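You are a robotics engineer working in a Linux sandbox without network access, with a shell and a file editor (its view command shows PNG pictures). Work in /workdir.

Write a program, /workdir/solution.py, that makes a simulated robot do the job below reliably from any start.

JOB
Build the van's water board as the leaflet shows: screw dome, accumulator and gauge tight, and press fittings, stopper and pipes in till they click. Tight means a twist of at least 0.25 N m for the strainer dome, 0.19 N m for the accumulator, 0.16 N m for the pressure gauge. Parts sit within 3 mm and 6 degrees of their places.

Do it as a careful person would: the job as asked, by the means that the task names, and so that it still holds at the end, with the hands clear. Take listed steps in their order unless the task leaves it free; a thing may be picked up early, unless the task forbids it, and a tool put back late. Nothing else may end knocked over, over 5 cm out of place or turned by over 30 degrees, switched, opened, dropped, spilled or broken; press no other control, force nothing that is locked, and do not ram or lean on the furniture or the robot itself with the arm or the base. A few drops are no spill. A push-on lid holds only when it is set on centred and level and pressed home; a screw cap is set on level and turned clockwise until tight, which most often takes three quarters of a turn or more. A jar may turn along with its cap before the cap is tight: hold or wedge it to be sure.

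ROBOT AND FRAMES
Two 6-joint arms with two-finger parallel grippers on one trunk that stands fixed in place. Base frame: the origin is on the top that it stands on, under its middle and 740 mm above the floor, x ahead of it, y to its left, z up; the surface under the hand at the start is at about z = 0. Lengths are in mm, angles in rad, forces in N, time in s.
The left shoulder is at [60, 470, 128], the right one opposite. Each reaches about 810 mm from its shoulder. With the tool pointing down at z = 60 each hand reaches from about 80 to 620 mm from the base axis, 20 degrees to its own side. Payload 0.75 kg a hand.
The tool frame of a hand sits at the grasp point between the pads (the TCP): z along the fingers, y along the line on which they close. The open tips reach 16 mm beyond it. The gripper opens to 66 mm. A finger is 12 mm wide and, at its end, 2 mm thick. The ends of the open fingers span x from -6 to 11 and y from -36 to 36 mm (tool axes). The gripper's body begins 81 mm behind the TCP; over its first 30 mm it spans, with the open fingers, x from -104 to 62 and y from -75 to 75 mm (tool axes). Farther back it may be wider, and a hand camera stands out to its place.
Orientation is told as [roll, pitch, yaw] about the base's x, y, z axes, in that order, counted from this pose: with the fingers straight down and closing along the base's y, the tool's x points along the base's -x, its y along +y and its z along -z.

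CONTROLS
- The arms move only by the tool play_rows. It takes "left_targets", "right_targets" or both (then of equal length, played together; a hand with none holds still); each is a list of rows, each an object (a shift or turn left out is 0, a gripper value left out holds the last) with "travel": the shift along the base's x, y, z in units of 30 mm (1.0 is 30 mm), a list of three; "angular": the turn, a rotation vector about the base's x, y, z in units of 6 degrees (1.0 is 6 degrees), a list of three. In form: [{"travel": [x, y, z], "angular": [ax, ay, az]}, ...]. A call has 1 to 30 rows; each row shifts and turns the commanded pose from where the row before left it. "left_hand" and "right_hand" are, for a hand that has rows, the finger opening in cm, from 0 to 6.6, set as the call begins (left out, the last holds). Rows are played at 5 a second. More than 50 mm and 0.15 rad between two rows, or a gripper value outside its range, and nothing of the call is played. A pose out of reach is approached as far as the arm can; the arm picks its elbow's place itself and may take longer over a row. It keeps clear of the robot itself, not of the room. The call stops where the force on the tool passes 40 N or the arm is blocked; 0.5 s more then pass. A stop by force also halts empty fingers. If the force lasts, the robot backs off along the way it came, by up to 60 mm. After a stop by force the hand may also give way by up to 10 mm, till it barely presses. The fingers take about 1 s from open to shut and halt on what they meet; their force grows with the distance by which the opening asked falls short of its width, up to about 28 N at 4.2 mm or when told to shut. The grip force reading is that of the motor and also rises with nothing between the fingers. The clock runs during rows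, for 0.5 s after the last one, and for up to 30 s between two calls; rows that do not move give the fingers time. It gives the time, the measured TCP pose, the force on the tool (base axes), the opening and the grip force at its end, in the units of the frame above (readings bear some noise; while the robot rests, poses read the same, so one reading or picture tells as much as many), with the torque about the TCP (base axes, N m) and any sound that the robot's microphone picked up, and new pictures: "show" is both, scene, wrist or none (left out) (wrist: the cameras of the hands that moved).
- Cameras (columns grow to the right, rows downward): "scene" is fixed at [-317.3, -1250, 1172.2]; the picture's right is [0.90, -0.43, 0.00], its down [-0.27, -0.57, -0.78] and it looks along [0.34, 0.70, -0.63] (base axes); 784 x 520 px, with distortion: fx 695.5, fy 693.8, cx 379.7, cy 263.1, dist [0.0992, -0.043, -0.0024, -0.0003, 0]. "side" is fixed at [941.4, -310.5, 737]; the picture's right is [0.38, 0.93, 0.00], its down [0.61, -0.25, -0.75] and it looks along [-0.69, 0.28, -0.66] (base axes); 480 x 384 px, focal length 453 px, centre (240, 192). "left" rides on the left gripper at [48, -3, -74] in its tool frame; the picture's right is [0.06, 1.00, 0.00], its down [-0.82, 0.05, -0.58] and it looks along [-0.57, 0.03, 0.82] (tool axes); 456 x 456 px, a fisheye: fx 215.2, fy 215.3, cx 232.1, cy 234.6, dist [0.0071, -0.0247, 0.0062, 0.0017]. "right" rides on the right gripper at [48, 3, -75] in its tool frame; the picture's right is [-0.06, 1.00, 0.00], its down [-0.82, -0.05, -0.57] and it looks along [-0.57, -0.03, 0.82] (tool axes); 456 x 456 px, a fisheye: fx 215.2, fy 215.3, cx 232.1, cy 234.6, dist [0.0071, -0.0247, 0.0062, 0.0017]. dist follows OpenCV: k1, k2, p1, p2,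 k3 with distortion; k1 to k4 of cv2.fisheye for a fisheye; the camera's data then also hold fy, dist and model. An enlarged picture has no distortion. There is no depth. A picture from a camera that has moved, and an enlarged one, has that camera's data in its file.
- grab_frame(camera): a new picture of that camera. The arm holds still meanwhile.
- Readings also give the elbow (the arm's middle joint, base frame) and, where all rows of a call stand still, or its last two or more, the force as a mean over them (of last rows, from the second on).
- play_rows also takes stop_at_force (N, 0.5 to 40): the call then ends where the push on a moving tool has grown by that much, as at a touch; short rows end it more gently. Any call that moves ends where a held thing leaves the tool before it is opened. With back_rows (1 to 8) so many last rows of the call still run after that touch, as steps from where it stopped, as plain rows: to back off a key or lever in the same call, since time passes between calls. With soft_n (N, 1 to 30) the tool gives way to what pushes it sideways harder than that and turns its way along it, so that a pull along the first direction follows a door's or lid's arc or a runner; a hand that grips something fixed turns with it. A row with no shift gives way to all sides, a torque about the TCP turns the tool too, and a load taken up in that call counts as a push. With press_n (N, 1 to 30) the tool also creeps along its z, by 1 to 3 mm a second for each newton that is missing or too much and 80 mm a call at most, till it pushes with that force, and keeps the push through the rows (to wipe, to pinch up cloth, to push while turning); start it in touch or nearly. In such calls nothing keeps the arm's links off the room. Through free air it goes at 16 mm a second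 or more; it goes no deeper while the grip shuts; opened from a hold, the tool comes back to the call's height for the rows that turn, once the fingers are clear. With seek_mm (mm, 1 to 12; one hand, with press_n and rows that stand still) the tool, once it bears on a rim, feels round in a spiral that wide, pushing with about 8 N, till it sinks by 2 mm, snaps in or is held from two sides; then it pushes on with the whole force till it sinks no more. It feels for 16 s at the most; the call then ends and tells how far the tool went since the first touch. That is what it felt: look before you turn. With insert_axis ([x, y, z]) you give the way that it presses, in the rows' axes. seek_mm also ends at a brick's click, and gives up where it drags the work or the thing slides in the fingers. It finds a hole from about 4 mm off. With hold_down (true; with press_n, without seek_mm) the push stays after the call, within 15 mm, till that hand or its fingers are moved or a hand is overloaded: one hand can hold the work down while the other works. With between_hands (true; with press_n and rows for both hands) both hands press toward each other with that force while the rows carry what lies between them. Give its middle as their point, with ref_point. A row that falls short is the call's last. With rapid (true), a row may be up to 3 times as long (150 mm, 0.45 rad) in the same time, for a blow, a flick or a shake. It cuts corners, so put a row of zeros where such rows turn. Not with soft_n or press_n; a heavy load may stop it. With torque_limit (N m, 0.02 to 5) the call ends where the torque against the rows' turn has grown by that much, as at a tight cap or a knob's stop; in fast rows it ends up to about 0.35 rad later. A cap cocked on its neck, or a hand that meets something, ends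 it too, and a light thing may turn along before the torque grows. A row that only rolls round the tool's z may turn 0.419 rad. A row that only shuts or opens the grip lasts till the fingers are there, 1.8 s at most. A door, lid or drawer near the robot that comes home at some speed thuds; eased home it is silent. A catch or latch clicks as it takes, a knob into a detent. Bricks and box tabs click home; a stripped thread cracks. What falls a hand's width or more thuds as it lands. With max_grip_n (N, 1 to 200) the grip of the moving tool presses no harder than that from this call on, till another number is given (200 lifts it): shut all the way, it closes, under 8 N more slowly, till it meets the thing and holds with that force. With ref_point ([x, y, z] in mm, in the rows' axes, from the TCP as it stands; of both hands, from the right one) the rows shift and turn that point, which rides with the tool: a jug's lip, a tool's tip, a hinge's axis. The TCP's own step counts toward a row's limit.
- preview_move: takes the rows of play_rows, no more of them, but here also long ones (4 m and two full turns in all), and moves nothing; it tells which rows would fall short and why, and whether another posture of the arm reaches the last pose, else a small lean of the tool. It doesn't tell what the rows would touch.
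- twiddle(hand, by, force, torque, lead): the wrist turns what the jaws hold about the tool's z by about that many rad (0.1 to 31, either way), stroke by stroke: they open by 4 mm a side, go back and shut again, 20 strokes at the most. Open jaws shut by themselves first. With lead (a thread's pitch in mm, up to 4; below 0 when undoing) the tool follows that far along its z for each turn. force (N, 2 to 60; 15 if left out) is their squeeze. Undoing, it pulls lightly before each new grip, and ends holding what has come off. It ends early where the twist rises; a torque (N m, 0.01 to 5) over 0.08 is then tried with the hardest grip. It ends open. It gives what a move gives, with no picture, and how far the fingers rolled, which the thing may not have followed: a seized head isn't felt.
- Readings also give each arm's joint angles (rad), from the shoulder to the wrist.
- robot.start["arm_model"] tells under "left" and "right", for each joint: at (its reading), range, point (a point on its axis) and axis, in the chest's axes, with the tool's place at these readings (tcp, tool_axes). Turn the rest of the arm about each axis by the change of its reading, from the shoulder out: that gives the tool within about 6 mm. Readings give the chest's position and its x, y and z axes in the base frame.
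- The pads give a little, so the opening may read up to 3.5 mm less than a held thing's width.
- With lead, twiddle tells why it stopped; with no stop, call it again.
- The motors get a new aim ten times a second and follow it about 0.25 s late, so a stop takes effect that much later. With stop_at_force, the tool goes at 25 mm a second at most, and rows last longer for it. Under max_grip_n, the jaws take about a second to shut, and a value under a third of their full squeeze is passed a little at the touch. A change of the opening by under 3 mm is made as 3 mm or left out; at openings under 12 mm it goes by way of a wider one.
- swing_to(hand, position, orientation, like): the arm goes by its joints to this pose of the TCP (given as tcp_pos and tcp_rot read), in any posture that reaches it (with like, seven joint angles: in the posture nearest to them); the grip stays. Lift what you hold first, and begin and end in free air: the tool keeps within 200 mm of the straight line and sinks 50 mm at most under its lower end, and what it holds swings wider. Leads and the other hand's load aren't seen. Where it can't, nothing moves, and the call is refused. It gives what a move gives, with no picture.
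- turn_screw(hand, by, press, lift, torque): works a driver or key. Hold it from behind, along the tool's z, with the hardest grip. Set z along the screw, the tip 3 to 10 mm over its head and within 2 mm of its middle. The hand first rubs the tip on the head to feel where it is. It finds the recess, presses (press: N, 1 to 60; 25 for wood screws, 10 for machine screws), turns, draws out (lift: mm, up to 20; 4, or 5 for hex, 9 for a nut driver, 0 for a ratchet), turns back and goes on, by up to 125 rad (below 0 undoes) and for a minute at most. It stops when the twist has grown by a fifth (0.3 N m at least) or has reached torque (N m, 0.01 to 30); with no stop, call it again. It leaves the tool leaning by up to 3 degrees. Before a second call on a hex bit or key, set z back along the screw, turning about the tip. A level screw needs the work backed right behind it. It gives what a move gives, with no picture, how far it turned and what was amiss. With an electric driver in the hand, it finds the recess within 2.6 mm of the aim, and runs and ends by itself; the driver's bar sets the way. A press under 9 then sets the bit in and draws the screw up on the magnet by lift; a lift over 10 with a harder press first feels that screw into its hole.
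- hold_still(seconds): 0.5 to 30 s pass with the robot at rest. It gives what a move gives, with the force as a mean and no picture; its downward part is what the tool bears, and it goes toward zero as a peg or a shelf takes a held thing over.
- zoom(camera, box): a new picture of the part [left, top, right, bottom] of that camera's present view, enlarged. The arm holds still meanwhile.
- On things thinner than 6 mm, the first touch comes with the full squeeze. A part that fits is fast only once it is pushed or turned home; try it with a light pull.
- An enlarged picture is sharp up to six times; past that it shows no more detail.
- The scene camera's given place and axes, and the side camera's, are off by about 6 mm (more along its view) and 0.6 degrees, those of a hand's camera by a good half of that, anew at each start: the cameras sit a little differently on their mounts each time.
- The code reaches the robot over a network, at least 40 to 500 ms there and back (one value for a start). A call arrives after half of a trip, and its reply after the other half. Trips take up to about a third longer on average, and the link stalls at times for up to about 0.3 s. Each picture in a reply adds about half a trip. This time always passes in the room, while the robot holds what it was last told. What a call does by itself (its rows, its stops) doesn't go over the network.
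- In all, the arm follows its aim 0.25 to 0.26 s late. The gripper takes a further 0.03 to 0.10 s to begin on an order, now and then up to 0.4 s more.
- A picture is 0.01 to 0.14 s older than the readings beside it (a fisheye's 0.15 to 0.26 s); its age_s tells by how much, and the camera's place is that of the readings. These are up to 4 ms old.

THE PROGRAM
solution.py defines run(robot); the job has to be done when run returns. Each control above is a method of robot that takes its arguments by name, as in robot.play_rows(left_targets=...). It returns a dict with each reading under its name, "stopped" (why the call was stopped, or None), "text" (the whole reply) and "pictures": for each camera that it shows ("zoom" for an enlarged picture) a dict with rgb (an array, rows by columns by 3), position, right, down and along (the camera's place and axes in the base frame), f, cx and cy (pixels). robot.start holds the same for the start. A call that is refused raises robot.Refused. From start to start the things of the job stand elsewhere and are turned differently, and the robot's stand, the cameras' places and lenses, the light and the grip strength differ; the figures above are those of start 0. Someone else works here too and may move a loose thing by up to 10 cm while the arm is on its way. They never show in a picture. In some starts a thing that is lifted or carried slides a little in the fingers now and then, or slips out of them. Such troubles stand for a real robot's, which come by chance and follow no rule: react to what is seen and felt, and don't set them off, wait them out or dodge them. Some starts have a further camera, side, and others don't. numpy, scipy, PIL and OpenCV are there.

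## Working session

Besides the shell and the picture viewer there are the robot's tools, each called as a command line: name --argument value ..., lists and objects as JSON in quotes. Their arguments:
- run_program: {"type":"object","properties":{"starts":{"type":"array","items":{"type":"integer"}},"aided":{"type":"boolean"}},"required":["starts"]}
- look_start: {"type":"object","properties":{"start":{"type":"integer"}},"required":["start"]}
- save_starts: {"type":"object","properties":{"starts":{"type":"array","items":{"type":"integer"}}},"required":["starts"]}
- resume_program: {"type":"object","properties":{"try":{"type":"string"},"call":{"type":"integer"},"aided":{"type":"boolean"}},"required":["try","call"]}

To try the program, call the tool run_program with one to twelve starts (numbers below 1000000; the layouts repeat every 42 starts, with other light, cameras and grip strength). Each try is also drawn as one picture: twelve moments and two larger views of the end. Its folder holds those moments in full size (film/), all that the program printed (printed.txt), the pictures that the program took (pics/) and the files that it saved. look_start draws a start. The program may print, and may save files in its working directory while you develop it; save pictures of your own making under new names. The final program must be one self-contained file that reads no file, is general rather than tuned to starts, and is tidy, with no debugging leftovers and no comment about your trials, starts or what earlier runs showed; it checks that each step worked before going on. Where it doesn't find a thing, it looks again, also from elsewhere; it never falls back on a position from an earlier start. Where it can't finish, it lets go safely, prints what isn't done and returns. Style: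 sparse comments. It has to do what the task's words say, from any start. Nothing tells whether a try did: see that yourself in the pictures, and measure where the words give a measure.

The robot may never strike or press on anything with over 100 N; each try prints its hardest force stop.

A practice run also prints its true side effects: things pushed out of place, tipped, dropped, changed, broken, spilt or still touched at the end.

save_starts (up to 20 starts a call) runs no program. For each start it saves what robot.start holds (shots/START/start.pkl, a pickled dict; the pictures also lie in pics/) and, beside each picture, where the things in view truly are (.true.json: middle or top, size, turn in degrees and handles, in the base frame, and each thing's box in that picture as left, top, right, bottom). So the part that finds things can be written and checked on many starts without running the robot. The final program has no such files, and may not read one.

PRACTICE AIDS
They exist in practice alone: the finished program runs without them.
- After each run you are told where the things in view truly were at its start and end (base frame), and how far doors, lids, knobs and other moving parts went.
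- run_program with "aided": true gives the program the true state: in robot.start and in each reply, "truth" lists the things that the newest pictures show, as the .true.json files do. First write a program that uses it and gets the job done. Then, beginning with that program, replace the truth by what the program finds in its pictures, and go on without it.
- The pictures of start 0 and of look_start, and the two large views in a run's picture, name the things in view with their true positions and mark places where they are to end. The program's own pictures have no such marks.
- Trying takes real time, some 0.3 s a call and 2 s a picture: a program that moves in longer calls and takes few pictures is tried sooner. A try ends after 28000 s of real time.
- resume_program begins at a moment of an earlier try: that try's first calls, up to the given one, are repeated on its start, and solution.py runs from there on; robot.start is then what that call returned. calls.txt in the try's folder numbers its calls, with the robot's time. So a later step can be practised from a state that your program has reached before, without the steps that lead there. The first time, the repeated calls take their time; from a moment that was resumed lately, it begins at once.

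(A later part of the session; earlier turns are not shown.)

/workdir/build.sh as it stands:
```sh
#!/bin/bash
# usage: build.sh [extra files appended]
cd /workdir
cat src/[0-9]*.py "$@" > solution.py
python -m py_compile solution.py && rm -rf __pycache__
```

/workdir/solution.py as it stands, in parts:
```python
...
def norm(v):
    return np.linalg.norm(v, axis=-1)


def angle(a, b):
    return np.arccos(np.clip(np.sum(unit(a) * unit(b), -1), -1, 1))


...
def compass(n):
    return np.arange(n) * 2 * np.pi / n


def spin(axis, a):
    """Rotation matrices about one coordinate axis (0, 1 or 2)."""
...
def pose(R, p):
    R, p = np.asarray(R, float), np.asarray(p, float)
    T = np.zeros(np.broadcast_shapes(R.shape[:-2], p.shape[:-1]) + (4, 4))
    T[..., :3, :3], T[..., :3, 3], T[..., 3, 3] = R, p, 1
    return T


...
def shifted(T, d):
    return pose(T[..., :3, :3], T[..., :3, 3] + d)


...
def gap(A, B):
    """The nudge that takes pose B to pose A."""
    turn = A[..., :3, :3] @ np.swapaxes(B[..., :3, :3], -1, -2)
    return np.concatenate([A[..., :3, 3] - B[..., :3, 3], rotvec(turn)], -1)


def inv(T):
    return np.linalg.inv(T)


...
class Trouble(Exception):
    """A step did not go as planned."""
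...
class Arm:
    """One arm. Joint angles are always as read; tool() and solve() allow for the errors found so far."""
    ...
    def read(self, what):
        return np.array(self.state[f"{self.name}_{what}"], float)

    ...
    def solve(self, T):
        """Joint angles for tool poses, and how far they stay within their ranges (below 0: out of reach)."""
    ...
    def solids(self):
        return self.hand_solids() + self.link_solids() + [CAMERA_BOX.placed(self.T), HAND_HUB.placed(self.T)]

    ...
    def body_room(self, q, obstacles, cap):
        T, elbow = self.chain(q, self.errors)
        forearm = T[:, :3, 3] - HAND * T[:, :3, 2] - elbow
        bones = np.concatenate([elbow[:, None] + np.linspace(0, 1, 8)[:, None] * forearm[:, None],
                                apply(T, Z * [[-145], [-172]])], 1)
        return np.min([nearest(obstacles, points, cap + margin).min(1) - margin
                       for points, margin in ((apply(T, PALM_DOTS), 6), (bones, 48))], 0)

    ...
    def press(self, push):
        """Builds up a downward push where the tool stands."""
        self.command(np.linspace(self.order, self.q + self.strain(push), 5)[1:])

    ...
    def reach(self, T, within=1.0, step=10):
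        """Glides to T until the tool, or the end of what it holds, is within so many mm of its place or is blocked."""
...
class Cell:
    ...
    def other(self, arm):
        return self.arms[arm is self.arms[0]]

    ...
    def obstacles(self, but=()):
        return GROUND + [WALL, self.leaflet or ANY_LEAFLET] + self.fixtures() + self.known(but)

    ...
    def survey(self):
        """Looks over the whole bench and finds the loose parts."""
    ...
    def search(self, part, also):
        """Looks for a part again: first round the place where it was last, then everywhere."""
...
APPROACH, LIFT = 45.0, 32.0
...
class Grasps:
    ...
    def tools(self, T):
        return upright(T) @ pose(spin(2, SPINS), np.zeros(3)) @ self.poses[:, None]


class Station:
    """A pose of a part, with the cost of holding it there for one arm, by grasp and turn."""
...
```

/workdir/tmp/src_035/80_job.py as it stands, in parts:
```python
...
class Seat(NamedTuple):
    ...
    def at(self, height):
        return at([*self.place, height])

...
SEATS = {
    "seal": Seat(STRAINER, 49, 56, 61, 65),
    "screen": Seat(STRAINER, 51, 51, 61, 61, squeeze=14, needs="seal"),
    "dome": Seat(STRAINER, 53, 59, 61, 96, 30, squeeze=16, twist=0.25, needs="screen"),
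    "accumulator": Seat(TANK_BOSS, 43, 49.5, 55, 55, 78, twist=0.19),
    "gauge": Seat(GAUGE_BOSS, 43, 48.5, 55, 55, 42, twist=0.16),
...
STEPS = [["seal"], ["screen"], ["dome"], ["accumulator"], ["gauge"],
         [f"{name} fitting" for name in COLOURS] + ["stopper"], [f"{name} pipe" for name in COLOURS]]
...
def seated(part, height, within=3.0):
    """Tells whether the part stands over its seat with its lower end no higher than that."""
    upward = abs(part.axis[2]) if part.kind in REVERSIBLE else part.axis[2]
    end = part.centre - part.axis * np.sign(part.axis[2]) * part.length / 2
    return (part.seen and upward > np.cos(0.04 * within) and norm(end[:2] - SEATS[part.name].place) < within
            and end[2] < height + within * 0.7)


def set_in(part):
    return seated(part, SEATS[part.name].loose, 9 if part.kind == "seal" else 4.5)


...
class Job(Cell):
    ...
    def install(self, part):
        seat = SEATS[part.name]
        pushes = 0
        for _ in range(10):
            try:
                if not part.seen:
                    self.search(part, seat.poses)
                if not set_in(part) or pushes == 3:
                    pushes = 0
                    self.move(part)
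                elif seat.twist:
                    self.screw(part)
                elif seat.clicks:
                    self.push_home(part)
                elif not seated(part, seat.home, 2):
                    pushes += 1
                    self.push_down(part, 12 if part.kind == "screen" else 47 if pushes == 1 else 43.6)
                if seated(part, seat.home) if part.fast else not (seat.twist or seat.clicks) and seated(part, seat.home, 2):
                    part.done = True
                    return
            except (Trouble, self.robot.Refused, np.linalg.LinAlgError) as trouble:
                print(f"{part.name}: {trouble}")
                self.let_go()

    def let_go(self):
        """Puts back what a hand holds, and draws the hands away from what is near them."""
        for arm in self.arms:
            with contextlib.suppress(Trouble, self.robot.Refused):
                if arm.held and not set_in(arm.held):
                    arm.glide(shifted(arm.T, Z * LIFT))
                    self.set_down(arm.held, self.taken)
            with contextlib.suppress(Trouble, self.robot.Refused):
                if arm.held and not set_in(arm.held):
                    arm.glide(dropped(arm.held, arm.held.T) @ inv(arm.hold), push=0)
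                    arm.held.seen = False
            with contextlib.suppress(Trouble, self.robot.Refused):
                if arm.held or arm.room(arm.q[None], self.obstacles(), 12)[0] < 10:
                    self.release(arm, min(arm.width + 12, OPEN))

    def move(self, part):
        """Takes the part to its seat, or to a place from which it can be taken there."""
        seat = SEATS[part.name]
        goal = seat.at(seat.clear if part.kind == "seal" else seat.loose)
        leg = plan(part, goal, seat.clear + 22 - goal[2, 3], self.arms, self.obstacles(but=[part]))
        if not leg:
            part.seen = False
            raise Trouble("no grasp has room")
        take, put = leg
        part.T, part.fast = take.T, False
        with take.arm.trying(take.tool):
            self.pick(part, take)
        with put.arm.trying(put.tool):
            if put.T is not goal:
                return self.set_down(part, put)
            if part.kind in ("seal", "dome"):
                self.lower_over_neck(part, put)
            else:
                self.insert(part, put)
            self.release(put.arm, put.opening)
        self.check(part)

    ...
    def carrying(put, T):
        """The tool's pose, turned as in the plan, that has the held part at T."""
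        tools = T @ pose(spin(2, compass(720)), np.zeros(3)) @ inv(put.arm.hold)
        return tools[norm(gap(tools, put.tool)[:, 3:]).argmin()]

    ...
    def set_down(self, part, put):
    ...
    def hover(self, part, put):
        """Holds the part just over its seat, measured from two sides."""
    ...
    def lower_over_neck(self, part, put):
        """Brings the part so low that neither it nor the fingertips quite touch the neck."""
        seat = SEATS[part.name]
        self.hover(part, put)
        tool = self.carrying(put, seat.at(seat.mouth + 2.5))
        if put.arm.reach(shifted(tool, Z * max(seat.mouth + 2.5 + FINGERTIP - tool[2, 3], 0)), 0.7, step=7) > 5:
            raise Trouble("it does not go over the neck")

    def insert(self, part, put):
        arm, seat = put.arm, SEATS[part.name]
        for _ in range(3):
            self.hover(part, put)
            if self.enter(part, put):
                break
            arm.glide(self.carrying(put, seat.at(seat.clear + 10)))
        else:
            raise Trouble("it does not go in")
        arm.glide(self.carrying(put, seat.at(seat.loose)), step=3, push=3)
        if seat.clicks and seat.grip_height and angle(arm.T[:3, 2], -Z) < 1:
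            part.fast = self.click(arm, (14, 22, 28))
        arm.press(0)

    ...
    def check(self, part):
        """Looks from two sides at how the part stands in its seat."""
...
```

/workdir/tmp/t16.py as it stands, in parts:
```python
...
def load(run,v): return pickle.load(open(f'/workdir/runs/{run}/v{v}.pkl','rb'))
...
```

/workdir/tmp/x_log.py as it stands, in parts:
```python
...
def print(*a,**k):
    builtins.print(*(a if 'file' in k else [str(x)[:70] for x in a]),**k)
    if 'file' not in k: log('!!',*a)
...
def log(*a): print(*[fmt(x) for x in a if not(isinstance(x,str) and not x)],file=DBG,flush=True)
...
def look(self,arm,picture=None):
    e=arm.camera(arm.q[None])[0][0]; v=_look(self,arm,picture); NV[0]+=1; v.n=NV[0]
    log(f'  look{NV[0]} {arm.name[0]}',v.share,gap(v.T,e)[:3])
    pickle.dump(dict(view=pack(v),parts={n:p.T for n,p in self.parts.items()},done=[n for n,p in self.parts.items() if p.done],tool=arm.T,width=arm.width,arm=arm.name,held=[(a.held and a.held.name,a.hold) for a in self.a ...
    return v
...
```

```bash
cd /workdir && cat runs/046_start2016/drops.txt | tr -s ' '
```

```text
0 [ 0.6 -0.6 4.8] [ 1 -1 4 2 -34] [-0.6 0.5 1.2] [0 0 0 0] 0.15 [ 0 0 0 0 -41] 1.1 [-1 1 1 1]
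1 [1.7 1.3 4.4] [ 2 1 3 1 -33] [-1. 0.4 0.3] [1 0 0 0] 0.3 [ 1 0 0 0 -52] 1.2 [0 0 1 0]
2 [-0.4 -1.7 5.2] [ 2 -2 5 1 -36] [ 0.1 -1.6 3.2] [ 2 -2 3 0] 0.5 [ 0 0 0 0 -65] 0.1 [0 0 0 0]
3 [ 1.7 -0.6 4.5] [ 4 -1 3 1 -37] [ 3.2 -0.4 2.7] [ 6 -1 1 5] 0.15 [ 0 1 3 5 -47] 5.7 [ 2 -2 8 6]
4 [ 2.2 -0. 4.9] [ 2 0 6 4 -39] [ 1. -0.5 -0.6] [ 3 -1 1 4] 0.3 [ 2 -1 1 3 -52] 7.7 [ 4 -1 9 3]
5 [2.3 0.6 4.3] [ 4 1 6 3 -36] [ 1. -0.3 -0.5] [ 2 -1 1 3] 0.5 [ 1 -1 0 0 -64] 4.7 [ 0 -2 4 1]
6 [-3.5 0.7 5.5] [ -3 0 6 1 -35] [-3.7 1.8 3.3] [-3 1 3 1] 0.15 [ -3 1 3 1 -44] 3.1 [-3 1 6 1]
7 [0.7 1.2 4.9] [ 1 1 5 1 -35] [-0.2 0.4 0.8] [1 0 0 0] 0.3 [ 1 0 0 0 -51] 0.0 [0 1 0 0]
8 [2.9 1.6 4.6] [ 4 2 4 0 -34] [4.3 2.3 2.2] [6 2 2 5] 0.5 [ 3 0 1 3 -62] 4.2 [4 1 8 2]
9 [-0.3 2.3 5.8] [ 0 2 8 3 -29] [ 0. 0.9 -1.7] [1 1 0 0] 0.15 [ 1 1 0 0 -39] 0.1 [1 1 0 0]
10 [ 1.9 -2.3 4.5] [ 3 -2 6 0 -30] [ 1.1 -1.4 0.4] [ 2 -1 2 1] 0.3 [ 1 0 0 0 -50] 1.4 [1 0 1 0]
11 [-0. -1.9 4.9] [ 1 -2 5 1 -33] [-0.7 -0. 0.1] [0 0 0 0] 0.5 [ 0 0 0 0 -61] 0.5 [0 0 0 0]
12 [-2.4 -1.1 6.3] [ -1 -1 6 0 -33] [-2.2 0.2 1.5] [-2 0 1 5] 0.15 [ -2 0 2 5 -40] 4.4 [-3 0 6 5]
13 [-2.5 -1.6 5.9] [ -3 -2 6 5 -33] [-4.2 0.5 1.2] [-4 1 1 4] 0.3 [ -5 0 2 5 -49] 2.6 [-4 1 4 5]
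14 [-1. 1.6 4.9] [ -1 2 5 4 -32] [-2.2 0.9 1. ] [-1 1 0 0] 0.5 [ 0 1 0 0 -64] 1.9 [-2 1 2 1]
15 [-2.6 -1.6 6. ] [ -1 -2 5 0 -36] [-2.1 0.4 3.1] [0 0 0 0] 0.15 [ 0 0 0 0 -42] 0.0 [0 0 0 0]
16 [3. 0.6 6.5] [ 7 0 3 1 -39] [4.7 0.5 1.9] [11 0 -1 15] 0.3 [ 11 -2 -1 15 -55] 3.1 [ 8 -3 2 13]
17 [-1.3 4.2 5.3] [ 3 4 4 7 -37] [-0.4 2.3 2.5] [4 2 2 7] 0.5 [ 3 -1 1 4 -64] STOP pull in row 3 40 N 0.4 [-1 2 3 5]
18 [-2.7 -0.4 5.5] [ -2 -1 7 4 -26] [-3.1 0.3 -0.5] [0 0 3 4] 0.15 [ 0 1 0 0 -46] 8.6 [-2 -1 9 0]
19 [-1.6 -0.1 5.9] [ 1 0 9 0 -37] [-2.2 0.9 -3. ] [0 1 0 0] 0.3 [ 0 1 0 0 -53] 1.0 [-1 1 1 0]
20 [ 0.1 -3.1 4.6] [ 2 -3 7 0 -36] [ 1.2 -3.3 0.1] [ 3 -3 3 0] 0.5 [ 1 -5 4 1 -64] 9.0 [ 5 -5 13 2]
21 [1. 2.5 5.5] [ 3 2 8 1 -36] [0.2 3.5 0. ] [3 3 3 1] 0.15 [ 4 2 3 1 -44] 7.0 [ 3 1 10 1]
22 [-1.5 0.8 5.1] [ 1 0 8 1 -36] [-2.7 1.2 -0.5] [0 1 2 1] 0.3 [ 0 1 0 0 -53] 0.8 [-1 1 1 0]
23 [-0.1 4.2 4.9] [ 2 4 7 0 -36] [0.2 4.7 0.6] [3 4 3 0] 0.5 [ 1 1 0 0 -60] 0.9 [0 1 1 0]
24 [ 1.8 -0.4 4.7] [ 8 -1 6 0 -43] [ 3.2 0.4 -1.5] [14 0 -1 15] 0.15 [ 14 -2 -2 18 -53] 6.7 [13 -2 5 18]
```

```bash
cd /workdir && python3 - <<'E'
def sub(f,a,b):
    s=open(f).read(); assert s.count(a)==1,(f,a,s.count(a)); open(f,'w').write(s.replace(a,b))
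J='src/80_job.py'
sub(J,"""        for _ in range(10):
            try:
                if not part.seen:
                    self.search(part, seat.poses)
                if not set_in(part) or pushes == 3:
                    pushes = 0
""","""        for attempt in range(10):
            try:
                if not part.seen:
                    self.search(part, seat.poses)
                if not set_in(part) or pushes == 3:
                    if attempt and seat.needs and not self.confirm(self.parts[seat.needs]):
                        return
                    pushes = 0
""")
sub(J,'''    def let_go(self):
''','''    def confirm(self, part):
        """Looks whether an installed part is still in its seat, and installs it again if not."""
        self.check(part)
        part.done = seated(part, SEATS[part.name].home)
        if not part.done:
            self.install(part)
        return part.done

    def let_go(self):
''')
sub(J,"""            if part.kind in ("seal", "dome"):
                self.lower_over_neck(part, put)
            else:
                self.insert(part, put)
""","""            {"seal": self.lower_over_neck, "dome": self.start_thread}.get(part.kind, self.insert)(part, put)
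""")
sub(J,'''    def insert(self, part, put):
''','''    def start_thread(self, part, put):
        """Sets the part on its neck and begins to turn it, until it withstands a light pull."""
        def turned(by):
            return neck @ pose(spin(2, -by), np.zeros(3)) @ inv(neck) @ tool

        arm, seat = put.arm, SEATS[part.name]
        neck, turns = seat.at(seat.loose), np.array([0.3, 0.4, 0.5, 0.6])
        for offset in ((0, 0, 0), (0, 0, 0), *(spin(2, compass(3)) @ X * 1.3)):
            self.hover(part, put)
            tool = shifted(self.carrying(put, neck), offset)
            q, slack = arm.solve(turned(turns))
            free = (slack > 0) & (arm.body_room(q, self.obstacles(but=[part]) + self.other(arm).solids(), 6) > 5)
            try:
                if arm.reach(shifted(tool, 5 * Z), 0.7, step=7) < 4:
                    arm.glide(tool, step=2, push=2)
                    arm.glide(turned(turns[np.cumprod(free) > 0].max(initial=0.2)), step=5, push=2)
                    height = arm.T[2, 3]
                    arm.glide(shifted(arm.T, 6.5 * Z), step=3, push=0)
                    if arm.T[2, 3] < height + 3:
                        return arm.press(0)
            except Trouble:
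                if not arm.held:
                    raise
            arm.glide(pose(turned(-0.15)[:3, :3], arm.T[:3, 3]), step=6, push=0)
            arm.glide(shifted(turned(-0.15), Z * (seat.clear + 10 - seat.loose)))
        raise Trouble("it does not take the thread")

    def insert(self, part, put):
''')
E
cat > tmp/x_dome.py <<'E'

def dtruth(c,arm):
    T=c.robot.grab_frame(camera=c.other(arm).name)['truth']
    d=[t for t in T if t['name']=='strainer dome']; p=[t for t in T if t['name']=='manifold plate']
    return ','.join(str(int(x)) for x in [*(np.array(d[0]['centre'])-p[0]['centre']-[42,108,48]),d[0]['tilt']]) if d and p else '?'
LINE=[]; ON=[0]
_gl=Arm.glide
def glide(s,T,step=10,push=None):
    z=s.T[2,3]; a=norm(gap(T,s.T)[3:]); c=CELL[0]
    if ON[0] and step==2: LINE.append('| '+dtruth(c,s))
    if ON[0] and step==3: LINE.append('> '+dtruth(c,s))
    try: _gl(s,T,step,push)
    except Trouble as e: LINE.append('STOP%d'%step); raise
    if ON[0] and step==5: LINE.append('t%.1f'%a)
    if ON[0] and step==3: LINE.append('up%.1f'%(s.T[2,3]-z))
Arm.glide=glide
_st=Job.start_thread
def start_thread(s,part,put):
    ON[0]=1; LINE[:]=[put.arm.name[0]+'%d'%np.degrees(angle(put.tool[:3,2],-Z))]
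    try: _st(s,part,put)
    finally: ON[0]=0; builtins.print(*LINE); log('THREAD',*LINE)
    N[0]+=1; arm=put.arm
    if N[0]<len(TILTS):
        arm.glide(pose(spin(2,0.15)@put.tool[:3,:3],arm.T[:3,3]),step=6,push=0); arm.glide(shifted(arm.T,47*Z))
        s.set_down(part,s.taken); raise Again
class Again(BaseException): pass
Job.start_thread=start_thread; N=[0]; TILTS=[0,1.1,0.7,0]
_si=Station.__init__
def si(s,grasps,arm,T,rise):
    _si(s,grasps,arm,T,rise)
    if DOME[0] and rise!=LIFT: s.costs[angle(grasps.tools(T)[...,:3,2],-Z)<TILTS[N[0]]]=np.inf
Station.__init__=si; DOME=[0]
def run(robot):
    c=Job(robot); STEPS[2:]=[]
    Job.screw=lambda s,p:(_ for _ in ()).throw(Abort)
    try:
        for arm in c.arms: c.look(arm, robot.start["pictures"][arm.name])
        c.survey()
        for n in ('seal','screen'): c.install(c.parts[n])
        DOME[0]=1
        while True:
            try: c.install(c.parts['dome']); break
            except Again: pass
    except Abort: pass
E
./build.sh tmp/x_log.py tmp/x_dome.py && python3 -m py_compile solution.py; python3 - <<'E'
import json,glob
for s in range(42):
    for f in glob.glob(f'/workdir/shots/{s}/pics/*scene*.true.json'):
        T=json.load(open(f)); T=T if isinstance(T,list) else T.get('things',T)
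        for t in T:
            if t['name']=='strainer dome' and t.get('tilt'): print(s,t['tilt'],end='; ')
E
```

```text
2 20; 12 15; 16 18; 18 16; 24 18; 25 18; 27 16; 30 19; 
```

run_program --starts '[2021,60,2018,2028]' --aided true

```text
start 2021: the program ran to its end; ended at 1288 s after 500 calls; force stops 0; side effects: none; picture: runs/047_start2021/film.png
truly, at the start (base frame, mm): dome seal middle [325.0, 230.0, 19.0], turned -90.0 degrees; strainer screen middle [492.0, 399.0, 15.0], turned 90.0 degrees; strainer dome middle [202.0, 363.0, 34.0], turned -20.0 degrees; accumulator middle [292.0, 324.0, 36.0], turned -106.0 degrees; pressure gauge middle [452.0, 290.0, 32.0], turned 88.0 degrees; check fitting middle [439.0, -243.0, 21.0], turned 137.0 degrees; pipe tail middle [380.0, -320.0, 49.0], turned -90.0 degrees; check fitting middle [303.0, -364.0, 21.0], turned -11.0 degrees; pipe tail middle [380.0, -390.0, 49.0], turned -90.0 degrees; check fitting middle [439.0, -407.0, 21.0], turned -177.0 degrees; pipe tail middle [380.0, -250.0, 49.0], turned -90.0 degrees; port stopper middle [195.0, -277.0, 20.0], turned 46.0 degrees; manifold plate middle [340.0, -20.0, 36.0], turned -90.0 degrees; water kit board middle [330.0, -20.0, 15.0], turned -90.0 degrees; water board leaflet middle [610.0, 5.0, 133.0], turned -90.0 degrees
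truly, at the end (base frame, mm): dome seal middle [381.0, 88.0, 51.0], turned 96.0 degrees; strainer screen middle [382.0, 87.0, 73.0], turned -45.0 degrees; strainer dome middle [381.0, 88.0, 84.0], turned 108.0 degrees; accumulator middle [292.0, 324.0, 36.0], turned -106.0 degrees; pressure gauge middle [452.0, 290.0, 32.0], turned 88.0 degrees; check fitting middle [439.0, -243.0, 21.0], turned 137.0 degrees; pipe tail middle [380.0, -320.0, 49.0], turned -90.0 degrees; check fitting middle [303.0, -364.0, 21.0], turned -11.0 degrees; pipe tail middle [380.0, -390.0, 49.0], turned -90.0 degrees; check fitting middle [439.0, -406.0, 21.0], turned -177.0 degrees; pipe tail middle [380.0, -250.0, 49.0], turned -90.0 degrees; port stopper middle [195.0, -277.0, 20.0], turned 46.0 degrees; manifold plate middle [340.0, -20.0, 36.0], turned -90.0 degrees; water kit board middle [330.0, -20.0, 15.0], turned -90.0 degrees; water board leaflet middle [610.0, 5.0, 133.0], turned -90.0 degrees
truly, parts that move: label printer cover turns from 0 (shut) to 110 (open) degrees: -0 at the start, -0 to -0 on the way, -0 at the end
l9 | 0,0,5,1 t0.6 > -1,1,1,3 up6.8 | 3,-1,9,10 t0.6 > 4,-2,2,2 up5.8 | 3,0,9,2 t0.6 > 0,0,0,0 up1.1
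l70 | 0,-1,1,1 t0.6 > -1,0,0,0 up0.5
dome: no clear way for the left arm
screen: it is not to be seen
screen: it is not to be seen
screen: it is not to be seen
screen: it is not to be seen
screen: it is not to be seen
screen: it is not to be seen
screen: it is not to be seen
screen: it is not to be seen
screen: it is not to be seen
screen: it is not to be seen

start 60: the program ran to its end; ended at 507 s after 257 calls; force stops 0; side effects: none; picture: runs/047_start60/film.png
truly, at the start (base frame, mm): dome seal middle [325.0, 230.0, 19.0], turned -90.0 degrees; strainer screen middle [198.0, 201.0, 31.0], turned -64.0 degrees; strainer dome middle [483.0, 364.0, 31.0], turned -74.0 degrees; accumulator middle [255.0, 312.0, 36.0], turned -64.0 degrees; pressure gauge middle [345.0, 372.0, 32.0], turned -78.0 degrees; check fitting middle [465.0, -383.0, 21.0], turned -16.0 degrees; pipe tail middle [380.0, -320.0, 49.0], turned -90.0 degrees; check fitting middle [192.0, -363.0, 21.0], turned 173.0 degrees; pipe tail middle [380.0, -390.0, 49.0], turned -90.0 degrees; check fitting middle [377.0, -455.0, 20.0], turned -126.0 degrees; pipe tail middle [380.0, -250.0, 49.0], turned -90.0 degrees; port stopper middle [545.0, -232.0, 11.0], turned 30.0 degrees; manifold plate middle [340.0, -20.0, 36.0], turned -90.0 degrees; water kit board middle [330.0, -20.0, 15.0], turned -90.0 degrees; water board leaflet middle [607.0, 1.0, 133.0], turned -90.0 degrees
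truly, at the end (base frame, mm): dome seal middle [381.0, 89.0, 51.0], turned -11.0 degrees; strainer screen middle [381.0, 89.0, 73.0], turned 113.0 degrees; strainer dome middle [381.0, 89.0, 84.0], turned -157.0 degrees; accumulator middle [255.0, 312.0, 36.0], turned -64.0 degrees; pressure gauge middle [345.0, 372.0, 32.0], turned -78.0 degrees; check fitting middle [465.0, -383.0, 21.0], turned -15.0 degrees; pipe tail middle [380.0, -320.0, 49.0], turned -90.0 degrees; check fitting middle [192.0, -363.0, 21.0], turned 173.0 degrees; pipe tail middle [380.0, -390.0, 49.0], turned -90.0 degrees; check fitting middle [377.0, -456.0, 19.0], turned -127.0 degrees; pipe tail middle [380.0, -250.0, 49.0], turned -90.0 degrees; port stopper middle [545.0, -232.0, 11.0], turned 30.0 degrees; manifold plate middle [340.0, -19.0, 36.0], turned -90.0 degrees; water kit board middle [330.0, -20.0, 15.0], turned -90.0 degrees; water board leaflet middle [607.0, 1.0, 133.0], turned -90.0 degrees; wire spool middle [870.0, 10.0, 193.0], turned 90.0 degrees
l9 | -1,1,6,1 t0.6 > -1,0,0,0 up3.1 | 0,-1,7,4 t0.6 > -4,-2,3,1 up4.2 | 3,-2,6,3 t0.6 > 0,0,0,0 up1.0
l70 | 0,-1,5,2 t0.6 > -1,0,0,0 up1.3
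l50 | 2,1,5,2 t0.6 > 0,0,0,0 up0.3
l9 | -1,-2,6,1 t0.6 > 0,0,0,0 up0.1

start 2018: the program ran to its end; ended at 429 s after 215 calls; force stops 0; side effects: none; picture: runs/047_start2018/film.png
truly, at the start (base frame, mm): dome seal middle [325.0, 230.0, 19.0], turned -90.0 degrees; strainer screen middle [264.0, 388.0, 31.0], turned 53.0 degrees; strainer dome middle [386.0, 419.0, 32.0], turned 130.0 degrees; accumulator middle [246.0, 243.0, 36.0], turned 66.0 degrees; pressure gauge middle [455.0, 290.0, 32.0], turned 142.0 degrees; check fitting middle [300.0, -241.0, 21.0], turned 160.0 degrees; pipe tail middle [380.0, -320.0, 49.0], turned -90.0 degrees; check fitting middle [440.0, -393.0, 21.0], turned 113.0 degrees; pipe tail middle [380.0, -390.0, 49.0], turned -90.0 degrees; check fitting middle [342.0, -343.0, 21.0], turned -41.0 degrees; pipe tail middle [380.0, -250.0, 49.0], turned -90.0 degrees; port stopper middle [205.0, -169.0, 20.0], turned 39.0 degrees; manifold plate middle [340.0, -20.0, 36.0], turned -90.0 degrees; water kit board middle [330.0, -20.0, 15.0], turned -90.0 degrees; water board leaflet middle [605.0, -24.0, 133.0], turned -92.0 degrees
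truly, at the end (base frame, mm): dome seal middle [381.0, 88.0, 51.0], turned -21.0 degrees; strainer screen middle [381.0, 88.0, 73.0], turned 103.0 degrees; strainer dome middle [381.0, 88.0, 84.0], turned -44.0 degrees; accumulator middle [245.0, 242.0, 36.0], turned 65.0 degrees; pressure gauge middle [455.0, 290.0, 32.0], turned 142.0 degrees; check fitting middle [300.0, -241.0, 21.0], turned 160.0 degrees; pipe tail middle [380.0, -320.0, 49.0], turned -90.0 degrees; check fitting middle [440.0, -393.0, 21.0], turned 113.0 degrees; pipe tail middle [380.0, -390.0, 49.0], turned -90.0 degrees; check fitting middle [342.0, -343.0, 21.0], turned -40.0 degrees; pipe tail middle [380.0, -250.0, 49.0], turned -90.0 degrees; port stopper middle [205.0, -169.0, 20.0], turned 39.0 degrees; manifold plate middle [339.0, -20.0, 36.0], turned -90.0 degrees; water kit board middle [330.0, -20.0, 15.0], turned -90.0 degrees; water board leaflet middle [605.0, -24.0, 133.0], turned -92.0 degrees; wire spool middle [870.0, 10.0, 193.0], turned 90.0 degrees
l9 | 0,0,8,4 t0.6 > 0,0,0,0 up0.4
l70 | -1,-1,5,3 t0.6 > -1,0,0,0 up0.3
l50 | 0,0,7,1 t0.6 > -1,0,0,0 up0.1
l9 | -1,-1,5,2 t0.6 > 0,0,0,0 up0.2

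start 2028: the program ran to its end; ended at 464 s after 219 calls; force stops 0; side effects: none; picture: runs/047_start2028/film.png
truly, at the start (base frame, mm): dome seal middle [325.0, 180.0, 19.0], turned -90.0 degrees; strainer screen middle [163.0, 116.0, 15.0], turned -88.0 degrees; strainer dome middle [176.0, 226.0, 31.0], turned -61.0 degrees; accumulator middle [494.0, 146.0, 29.0], turned -9.0 degrees; pressure gauge middle [211.0, 322.0, 32.0], turned -38.0 degrees; check fitting middle [314.0, -345.0, 21.0], turned -23.0 degrees; pipe tail middle [380.0, -370.0, 49.0], turned -90.0 degrees; check fitting middle [326.0, -440.0, 21.0], turned 59.0 degrees; pipe tail middle [380.0, -440.0, 49.0], turned -90.0 degrees; check fitting middle [356.0, -485.0, 21.0], turned -66.0 degrees; pipe tail middle [380.0, -300.0, 49.0], turned -90.0 degrees; port stopper middle [446.0, -320.0, 20.0], turned -80.0 degrees; manifold plate middle [340.0, -70.0, 36.0], turned -90.0 degrees; water kit board middle [330.0, -70.0, 15.0], turned -90.0 degrees; water board leaflet middle [607.0, -71.0, 133.0], turned -91.0 degrees
truly, at the end (base frame, mm): dome seal middle [382.0, 38.0, 51.0], turned 94.0 degrees; strainer screen middle [382.0, 39.0, 73.0], turned -26.0 degrees; strainer dome middle [381.0, 39.0, 84.0], turned 31.0 degrees; accumulator middle [495.0, 145.0, 28.0], turned -8.0 degrees; pressure gauge middle [211.0, 322.0, 32.0], turned -38.0 degrees; check fitting middle [316.0, -342.0, 21.0], turned 59.0 degrees; pipe tail middle [380.0, -370.0, 49.0], turned -90.0 degrees; check fitting middle [329.0, -441.0, 21.0], turned -23.0 degrees; pipe tail middle [380.0, -440.0, 49.0], turned -90.0 degrees; check fitting middle [356.0, -488.0, 21.0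], turned -87.0 degrees; pipe tail middle [380.0, -300.0, 49.0], turned -90.0 degrees; port stopper middle [448.0, -321.0, 20.0], turned -9.0 degrees; manifold plate middle [340.0, -69.0, 36.0], turned -90.0 degrees; water kit board middle [330.0, -70.0, 15.0], turned -90.0 degrees; water board leaflet middle [608.0, -71.0, 133.0], turned -91.0 degrees; wire spool middle [870.0, -40.0, 193.0], turned 90.0 degrees
l9 | 0,0,6,0 t0.6 > 0,0,0,0 up0.2
l70 | 1,0,5,1 t0.5 > -1,1,0,0 up0.2
l50 | 2,0,7,2 t0.2 > 0,0,0,0 up0.2
l9 | 0,-1,7,1 t0.6 > 0,0,0,0 up0.2
```

```bash
cd /workdir && n=$(grep -n "INSTALL dome" runs/047_start2021/dbg.txt | head -1 | cut -d: -f1); sed -n "$n,+150p" runs/047_start2021/dbg.txt | grep -v "look[0-9]* . \.[6-9]" | cut -c1-190 | head -135
```

```text
INSTALL dome
PICK dome left tilt 10.0 at 30.0 open 66.0 [200.3 383.0 9.0] [.00 .00 1.0]
  #89 t201 r18 [365.5 -478.7 334.4] 12.2 F [6 1 5]
  #90 t202 l2 [394.1 153.6 106.5] 61.7 F [6 -3 -4] w 65.7 .10
  #91 t206 l15 [203.6 377.0 84.1] 10.1 F [1 2 1]
 seen dome [201.7 383.1 34.0] [.00 .00 1.0] moved [1.4 .09 .00] [87.6 .79 4.7]
  #93 t208 l3 [206.2 378.9 71.7] 9.9 F [-1 0 2]
  #94 t210 l6 [202.8 384.0 39.3] 9.9 F [-1 -2 4]
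  #95 t211 l2 [201.9 383.7 38.4] 10.1 F [1 1 0]
  #96 t213 l5 [201.3 383.8 37.9] 10.4 F [2 -1 0] w 50.9 16.2
  #97 t215 l6 tip [201.2 382.7 41.4] [.00 .01] F [0 0 -5] w 50.9 15.5
HOVER dome left tilt 10.0 at 30.0 open 66.0 [382.0 108.0 59.0] [.00 .00 1.0]
  #98 t220 l22 tip [382.5 106.9 117.4] [.01 .00] F [-6 8 -2] w 50.9 15.5
  #100 t225 r17 [294.7 16.5 205.0] 46.8 F [1 0 4]
 hold [33, 34] [57.1 .65 3.5] [1.8 -.57 1.1 -.00 2.6 -.03]
  #102 t227 l3 tip [384.0 109.1 102.9] [-.00 -.00] F [-1 1 2] w 50.9 15.4
 hold [35, 36] [45.5 .60 3.6] [-1.4 .10 .71 .04 -1.3 .01]
  #105 t231 l7 tip [382.0 108.9 63.5] [.00 .00] F [1 0 2] w 50.9 15.5
  #106 t232 l2 tip [381.4 109.2 63.7] [.00 -.00] F [-5 7 -1] w 50.9 15.2
  #107 t233 l2 tip [382.1 108.1 65.3] [.00 -.00] F [-6 8 -2] w 50.9 15.3
  #108 t234 l2 tip [381.9 108.2 62.1] [-.00 .00] F [1 -2 2] w 50.9 15.6
  #110 t235 l3 tip [381.4 108.7 58.4] [-.00 -.00] F [0 2 5] w 50.5 15.1
  #111 t239 l13 tip [381.3 108.7 58.3] [-.00 -.00] F [6 -8 0] w 50.5 14.9
  #113 t241 l4 tip [381.8 108.7 65.1] [-.00 -.00] F [3 -4 -3] w 50.5 14.1
  #114 t244 l14 tip [381.1 108.6 66.7] [-.00 -.00] F [-6 8 -1] w 50.5 14.5
  #115 t246 l5 tip [381.7 108.9 104.9] [.00 -.01] F [0 -1 -4] w 50.5 14.7
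HOVER dome left tilt 10.0 at 30.0 open 66.0 [382.0 108.0 59.0] [.00 .00 1.0]
  #116 t247 l3 tip [381.3 108.4 119.2] [-.00 -.00] F [-1 -2 -5] w 50.5 14.5
  #118 t249 r2 [299.6 15.6 201.9] 46.8 F [-4 -8 -1]
 hold [37, 38] [32.6 .49 3.5] [25.2 .41 3.8] [-2.3 -.06 -1.2 .04 -4.5 .06]
  #120 t251 l3 tip [381.5 107.6 102.6] [-.00 .00] F [7 -8 0] w 50.5 14.0
 hold [39, 40] [24.3 .41 4.2] [60.5 .64 4.1] [-7.0 .07 -.05 -.06 -8.2 -.01]
  #123 t255 l7 tip [379.6 106.4 64.8] [.01 .00] F [1 -1 3] w 50.5 14.7
  #124 t256 l2 tip [380.8 107.4 64.2] [.00 .00] F [-2 -1 3] w 50.5 15.0
  #125 t257 l2 tip [381.4 107.7 63.3] [-.00 -.00] F [-1 -3 2] w 50.5 14.9
  #126 t258 l2 tip [382.0 107.5 65.3] [-.00 -.00] F [-4 3 -3] w 50.5 14.2
  #128 t260 l5 tip [384.4 108.8 59.7] [-.00 .00] F [-1 -1 5] w 50.5 14.2
  #129 t263 l13 tip [382.7 108.0 57.7] [.00 .00] F [5 -8 1] w 50.5 14.7
  #131 t265 l4 tip [383.9 108.2 63.5] [.00 .01] F [1 -1 -5] w 50.5 14.2
  #132 t268 l14 tip [385.2 107.4 64.0] [-.00 -.00] F [-4 8 0] w 50.5 14.8
  #133 t270 l6 tip [383.3 109.1 103.9] [.00 -.00] F [0 -1 -6] w 50.5 14.7
HOVER dome left tilt 10.0 at 30.0 open 66.0 [382.0 108.0 59.0] [.00 .00 1.0]
  #134 t272 l3 tip [384.5 108.7 117.4] [-.00 .00] F [4 -10 0] w 50.5 14.2
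  #136 t274 r6 [337.2 -5.3 202.4] 47.0 F [5 10 1]
 hold [41, 42] [13.2 .32 3.5] [47.3 .60 3.3] [.00 .00 .00 .00 .00 .00]
  #138 t276 l3 tip [382.3 108.3 104.6] [-.01 .01] F [1 -1 3] w 50.5 14.5
 hold [43, 44] [14.3 .36 3.3] [46.4 .61 3.3] [1.3 .08 1.0 -.07 -.16 -.03]
  #141 t280 l7 tip [382.6 108.2 63.8] [.00 .00] F [0 -1 3] w 50.5 14.6
  #143 t282 l4 tip [380.6 108.4 55.1] [.01 -.01] F [-1 1 3] w 50.5 14.1
  #144 t285 l13 tip [381.4 108.9 55.0] [.01 -.01] F [2 -6 1] w 50.4 14.2
  #146 t287 l4 tip [379.9 109.7 56.1] [.01 -.02] F [-1 0 -12] w 50.4 13.7
  press 0
  #147 t288 l5 tip [380.2 109.6 55.1] [.01 -.01] F [0 2 -4] w 50.5 14.9
THREAD l9 | 0,0,5,1 t0.6 > -1,1,1,3 up6.8 | 3,-1,9,10 t0.6 > 4,-2,2,2 up5.8 | 3,0,9,2 t0.6 > 0,0,0,0 up1.1
  #148 t292 l14 tip [376.2 107.7 56.9] [.20 .03] F [-5 7 0] w 50.5 14.2
  #149 t294 l6 tip [377.1 108.8 101.4] [.20 .02] F [0 -1 -4] w 50.5 14.3
SET_DOWN dome left tilt 10.0 at 30.0 open 66.0 [201.7 383.1 9.0] [.00 .00 1.0]
  #151 t303 l37 tip [202.2 382.9 41.5] [-.00 -.00] F [0 0 1] w 50.5 13.7
  look45 l .00 [.00 .00 .00]
 hold [45] [7.7 .42 1.1] [15.8 .53 1.5] [-4.2 .04 -1.9 .01 -5.0 .01]
  #153 t305 l4 tip [201.3 383.2 12.6] [-.00 .00] F [1 0 2] w 50.5 14.3
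  #154 t306 l2 tip [200.5 384.2 9.7] [.01 -.01] F [-1 1 8] w 50.5 14.6
  #155 t308 l2 [199.5 385.7 41.3] 27.0 F [-1 0 2] w 66.0 .10
  #156 t310 l6 [213.7 369.6 82.4] 27.0 F [0 1 -5]
 UNSEEN dome [.19 .11 .59]
INSTALL dome
SEARCH dome
  #158 t314 r15 [360.1 -480.3 334.0] 11.8 F [0 1 -6]
  #159 t316 l5 [190.2 400.5 203.8] 1.3 F [1 -2 -1]
  #161 t321 l19 [287.2 381.7 177.9] 23.8 F [-5 1 -2]
  #164 t330 l35 [150.0 270.4 166.6] 35.2 F [1 0 2]
 seen dome [183.9 390.8 32.6] [-.35 .00 .94] moved [-16.8 6.7 -2.0] [12.4 .68 1.0] [2.5 .32 .97]
PICK dome left tilt 24.1 at 30.0 open 66.0 [192.7 390.8 9.2] [-.35 .00 .94]
  #166 t336 l15 [192.8 376.8 79.0] 23.8 F [2 -5 -1]
  look50 l .00 [.00 .00 .00]
 seen dome [183.0 391.0 32.3] [-.24 .00 .97] moved [-.95 .20 -.34] [12.4 .40 2.7]
  #168 t338 l3 [193.0 380.7 64.8] 28.8 F [-5 3 -1]
  #169 t340 l6 [180.5 391.0 37.5] 28.8 F [1 0 3]
  #170 t341 l2 [182.3 391.0 36.1] 29.0 F [-4 2 1]
  #171 t344 l5 [182.7 390.6 36.3] 29.0 F [-4 3 1] w 50.2 15.6
  #172 t346 l6 tip [190.4 391.0 39.5] [-.24 -.00] F [0 0 -6] w 50.1 15.7
SET_DOWN dome left tilt 50.0 at 30.0 open 66.0 [75.0 140.0 26.0] [1.0 .00 .00]
  #173 t351 l23 tip [75.1 140.2 57.6] [1.0 -.01] F [-2 5 1] w 50.1 15.5
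  look51 l .00 [.00 .00 .00]
 hold [51] [-1.1 .29 -.56] [1.4 .21 1.0] [.00 .00 .00 .00 .00 .00]
  #175 t353 l4 tip [74.7 141.2 30.5] [1.0 -.00] F [0 -1 3] w 50.1 15.7
  #176 t354 l2 tip [74.8 140.5 27.2] [1.0 .00] F [-2 4 6] w 49.8 14.4
  #177 t356 l2 [104.9 139.2 26.4] 49.7 F [-2 3 2] w 65.8 .10
  #178 t358 l6 [139.0 138.8 55.1] 49.6 F [-2 -1 -4]
 seen dome [102.0 138.6 27.0] [1.0 .04 -.01] moved [2.2 -1.9 -.02] [-3.9 .43 -.74]
CHECK screen
  #180 t362 l14 [406.5 164.1 137.5] 47.3 F [-7 3 0]
  #182 t367 r19 [384.6 79.5 158.5] 24.5 F [-10 -13 -4]
 seen screen [381.9 108.1 72.7] [.01 .00 1.0] moved [.42 -.48 -.27] [62.5 .79 1.6] [62.5 .79 1.6]
PICK dome left tilt 20.5 at 30.0 open 66.0 [77.0 137.6 27.2] [1.0 .04 -.01]
  #184 t372 r19 [363.2 -480.3 333.8] 11.8 F [6 1 4]
  #185 t377 l20 [123.3 140.6 71.9] 20.1 F [0 2 1]
  look55 l 1.0 [.03 .05 .07]
 seen dome [98.9 138.0 27.1] [1.0 .07 -.00] moved [-3.1 -.59 .08] [3.9 .30 1.4]
  #187 t379 l3 [116.1 137.6 58.3] 20.2 F [1 0 3]
  #188 t380 l2 [115.4 138.6 56.0] 20.0 F [3 -7 -2]
  #189 t382 l6 [104.3 139.5 25.6] 20.0 F [1 0 3]
  #190 t383 l2 [103.5 138.8 26.6] 20.0 F [0 5 0]
  #191 t386 l5 [103.2 137.6 27.6] 20.2 F [-1 3 0] w 50.2 15.4
  #192 t388 l6 tip [74.0 135.0 58.8] [1.0 .06] F [1 0 -5] w 50.2 14.8
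HOVER dome left tilt 70.0 at 30.0 open 66.0 [382.0 108.0 59.0] [.00 .00 1.0]
  #193 t393 l23 tip [382.2 107.7 119.3] [-.01 -.00] F [-3 2 1] w 50.2 14.9
  #195 t398 r21 [298.9 107.3 178.6] 46.7 F [-3 -17 -5]
 hold [56, 57] [.00 .43 .00] [.00 .40 .00] [.00 .00 .00 .00 .00 .00]
  #197 t400 l3 tip [382.0 108.3 100.2] [.01 -.00] F [1 -1 2] w 50.2 14.8
 hold [58, 59] [.00 .49 .00] [.93 .31 .61] [.00 .00 .00 .00 .00 .00]
  #200 t404 l7 tip [381.4 108.4 64.2] [.00 -.00] F [0 0 2] w 50.2 15.2
  #201 t405 l2 tip [381.8 108.3 63.1] [.00 -.00] F [-8 4 1] w 50.2 14.9
  #203 t407 l4 tip [381.7 107.8 61.8] [.00 .01] F [-2 4 9] w 50.1 14.8
  #204 t410 l13 tip [381.3 107.2 61.6] [.01 -.00] F [-8 6 6] w 49.9 13.2
  #206 t412 l4 tip [381.2 107.4 62.0] [.01 -.01] F [8 -4 -10] w 49.9 13.7
  press 0
  #207 t414 l5 tip [381.2 107.4 61.9] [.01 -.01] F [-4 2 -3] w 49.9 13.9
THREAD l70 | 0,-1,1,1 t0.6 > -1,0,0,0 up0.5
  #208 t418 l14 tip [381.4 107.0 61.7] [.00 .00] F [6 -1 -3] w 49.8 12.7
  #209 t419 l6 tip [379.9 105.5 107.7] [.00 .01] F [1 -1 -5] w 49.8 13.6
SET_DOWN dome left tilt 20.5 at 33.1 open 66.0 [74.0 136.4 27.1] [1.0 .07 -.00]
!! dome: no clear way for the left arm
  #210 t422 l5 tip [380.4 105.4 139.1] [.01 .00] F [0 1 -6] w 49.8 12.9
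SET_DOWN dome left tilt 20.5 at 33.1 open 66.0 [74.0 136.4 27.1] [1.0 .07 -.00]
  #211 t426 l11 tip [380.8 104.0 61.2] [.00 .03] F [-4 6 10] w 48.9 14.5
  #212 t427 l2 [381.8 106.4 83.0] 70.4 F [1 0 2] w 60.9 .10
```

```bash
cd /workdir; n=$(grep -n "#212 " runs/047_start2021/dbg.txt | head -1 | cut -d: -f1); sed -n "$n,+75p" runs/047_start2021/dbg.txt | grep -v "^  #\|look" | cut -c1-190; for s in 60 2018 2028; do echo == $s; n=$(grep -n "HOVER dome" runs/047_start$s/dbg.txt | head -1 | cut -d: -f1);  sed -n "$n,+24p" runs/047_start$s/dbg.txt | grep -v "look\| r[0-9]" | cut -c1-120 | head -12; done
```

```text
SEARCH dome
 seen accumulator [292.1 343.4 36.0] [.94 -.34 -.01] [84.6 .69 1.8] [84.2 .69 1.8]
 seen blue fitting [439.1 -222.8 21.3] [-.67 -.74 -.01] [53.2 .83 1.9] [50.4 .80 1.9]
 seen green fitting [303.5 -343.5 20.7] [.20 .98 .00] [39.1 .66 1.8] [36.7 .64 1.8]
 seen red fitting [438.8 -386.0 21.1] [-.06 1.0 .01] [56.3 .82 1.7] [54.7 .81 1.7]
 seen blue pipe [379.8 -300.1 48.9] [-.00 .00 1.0] [22.4 .87 1.0] [21.6 .86 1.0]
 seen green pipe [379.9 -369.6 49.2] [-.01 .00 1.0] [39.3 .90 1.3] [39.1 .90 1.3]
 seen red pipe [380.0 -230.6 49.3] [-.01 .03 1.0] [23.1 .83 1.2] [21.9 .81 1.1]
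 seen gauge [452.1 310.3 31.8] [-.01 -.02 1.0] [37.3 .68 1.4] [36.9 .68 1.4]
 seen stopper [195.5 -256.7 20.2] [.71 -.70 .02] [37.3 .96 1.2] [36.3 .94 1.2]
 seen dome [382.7 107.1 84.1] [-.10 .10 .99] [18.7 .67 2.8]
CHECK screen
 UNSEEN screen [.00 .00 .00] [.00 .00 .00]
INSTALL screen
SEARCH screen
 seen accumulator [292.0 343.6 36.1] [.94 -.34 -.02] [96.9 .71 1.9] [94.9 .70 1.9]
 UNSEEN screen [2.0 .20 1.3] [1.6 .18 1.2]
 seen blue fitting [439.2 -222.9 21.5] [-.68 -.74 -.00] [43.2 .79 1.8] [42.3 .79 1.8]
 seen green fitting [303.7 -343.7 20.6] [.19 .98 .00] [36.6 .65 1.8] [35.3 .64 1.8]
 seen red fitting [438.9 -386.2 21.1] [-.06 1.0 .02] [54.2 .82 1.7] [52.3 .81 1.7]
 seen blue pipe [380.0 -300.0 49.0] [-.00 .00 1.0] [33.2 .89 1.2] [33.2 .88 1.2]
== 60
HOVER dome left tilt 10.0 at 30.0 open 66.0 [382.0 108.0 59.0] [.00 .00 1.0]
  #105 t234 l16 tip [381.0 104.9 122.1] [-.01 .00] F [-4 6 -2] w 50.9 14.4
 hold [33, 34] [15.6 .53 1.7] [.39 .57 .51 -.02 1.4 -.04]
  #109 t240 l3 tip [382.3 108.9 100.6] [.01 -.01] F [6 -9 0] w 50.9 14.5
 hold [35, 36] [16.1 .53 1.8] [.13 .03 -.67 -.16 .39 .03]
  #112 t244 l7 tip [382.5 107.7 62.5] [.00 .00] F [2 -1 2] w 50.9 13.6
  #113 t245 l2 tip [382.9 109.2 62.2] [-.00 -.00] F [7 -7 -2] w 50.9 13.8
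  #114 t246 l2 tip [380.8 108.1 62.6] [.01 .00] F [2 -2 -4] w 50.9 14.1
  #115 t248 l2 tip [382.1 109.1 63.0] [-.00 -.00] F [-2 4 -3] w 50.9 14.5
  #117 t250 l4 tip [382.5 108.7 59.3] [-.00 -.00] F [1 -1 3] w 50.9 14.2
  #118 t253 l13 tip [381.9 108.3 57.8] [.00 -.00] F [-6 6 -2] w 50.9 14.0
  #120 t255 l4 tip [380.5 108.5 60.9] [.01 -.01] F [-4 2 -12] w 50.9 14.0
== 2018
HOVER dome left tilt 10.0 at 30.0 open 66.0 [382.0 108.0 59.0] [.00 .00 1.0]
  #97 t210 l22 tip [381.8 108.8 119.6] [-.00 .00] F [-4 5 -1] w 50.8 15.4
 hold [33, 34] [4.4 .36 1.1] [5.3 .30 2.1] [.39 -.26 -.86 .35 -.87 -.14]
  #101 t216 l3 tip [381.2 108.6 99.0] [.00 -.01] F [0 2 2] w 50.8 15.0
 hold [35, 36] [12.5 .46 1.8] [2.9 .21 2.3] [-.30 -.04 2.3 -.06 1.5 .01]
  #104 t219 l6 tip [383.9 107.8 64.2] [.00 -.00] F [1 -1 3] w 50.8 15.1
  #105 t220 l2 tip [381.9 107.3 61.5] [.00 -.00] F [6 -6 -2] w 50.8 14.6
  #106 t221 l2 tip [380.8 108.5 63.7] [-.00 -.00] F [7 -9 0] w 50.8 14.3
  #107 t222 l2 tip [381.7 108.7 65.4] [.00 -.00] F [-6 6 0] w 50.8 14.6
  #109 t224 l5 tip [381.6 108.3 57.6] [.01 .00] F [-1 1 5] w 50.8 15.4
  #110 t228 l14 tip [381.8 108.0 57.7] [.01 .00] F [-7 6 0] w 50.8 14.9
  #112 t229 l4 tip [380.4 108.5 58.1] [.01 .00] F [0 -1 -13] w 50.8 15.2
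== 2028
HOVER dome left tilt 10.0 at 30.0 open 66.0 [382.0 108.0 59.0] [.00 .00 1.0]
  #100 t240 l20 tip [382.3 107.4 120.7] [-.01 -.00] F [-4 5 -1] w 50.4 14.5
 hold [33, 34] [16.7 .52 1.7] [-.34 -.18 .92 .10 .65 .07]
  #104 t249 l3 tip [381.8 107.2 97.6] [-.00 -.01] F [8 -10 0] w 50.4 14.5
  #105 t250 l2 tip [380.6 107.5 102.2] [.00 .00] F [7 -11 1] w 50.4 14.0
 hold [35, 36] [23.4 .54 2.3] [-.25 .06 .45 .02 -.01 -.01]
  #108 t254 l7 tip [381.4 107.5 66.3] [-.00 .00] F [1 -1 2] w 50.4 14.3
  #109 t255 l2 tip [381.1 108.8 63.3] [.00 -.00] F [-2 3 1] w 50.4 14.3
  #110 t256 l2 tip [381.8 107.8 63.4] [.00 .00] F [-3 1 -2] w 50.4 14.6
  #112 t258 l4 tip [381.3 108.1 57.7] [.00 -.00] F [1 -2 7] w 50.4 13.8
  #113 t262 l14 tip [381.4 107.9 57.5] [.01 -.00] F [-8 8 0] w 50.4 14.3
  #115 t264 l4 tip [380.5 108.4 57.7] [.01 -.00] F [-2 2 -14] w 50.4 14.1
```

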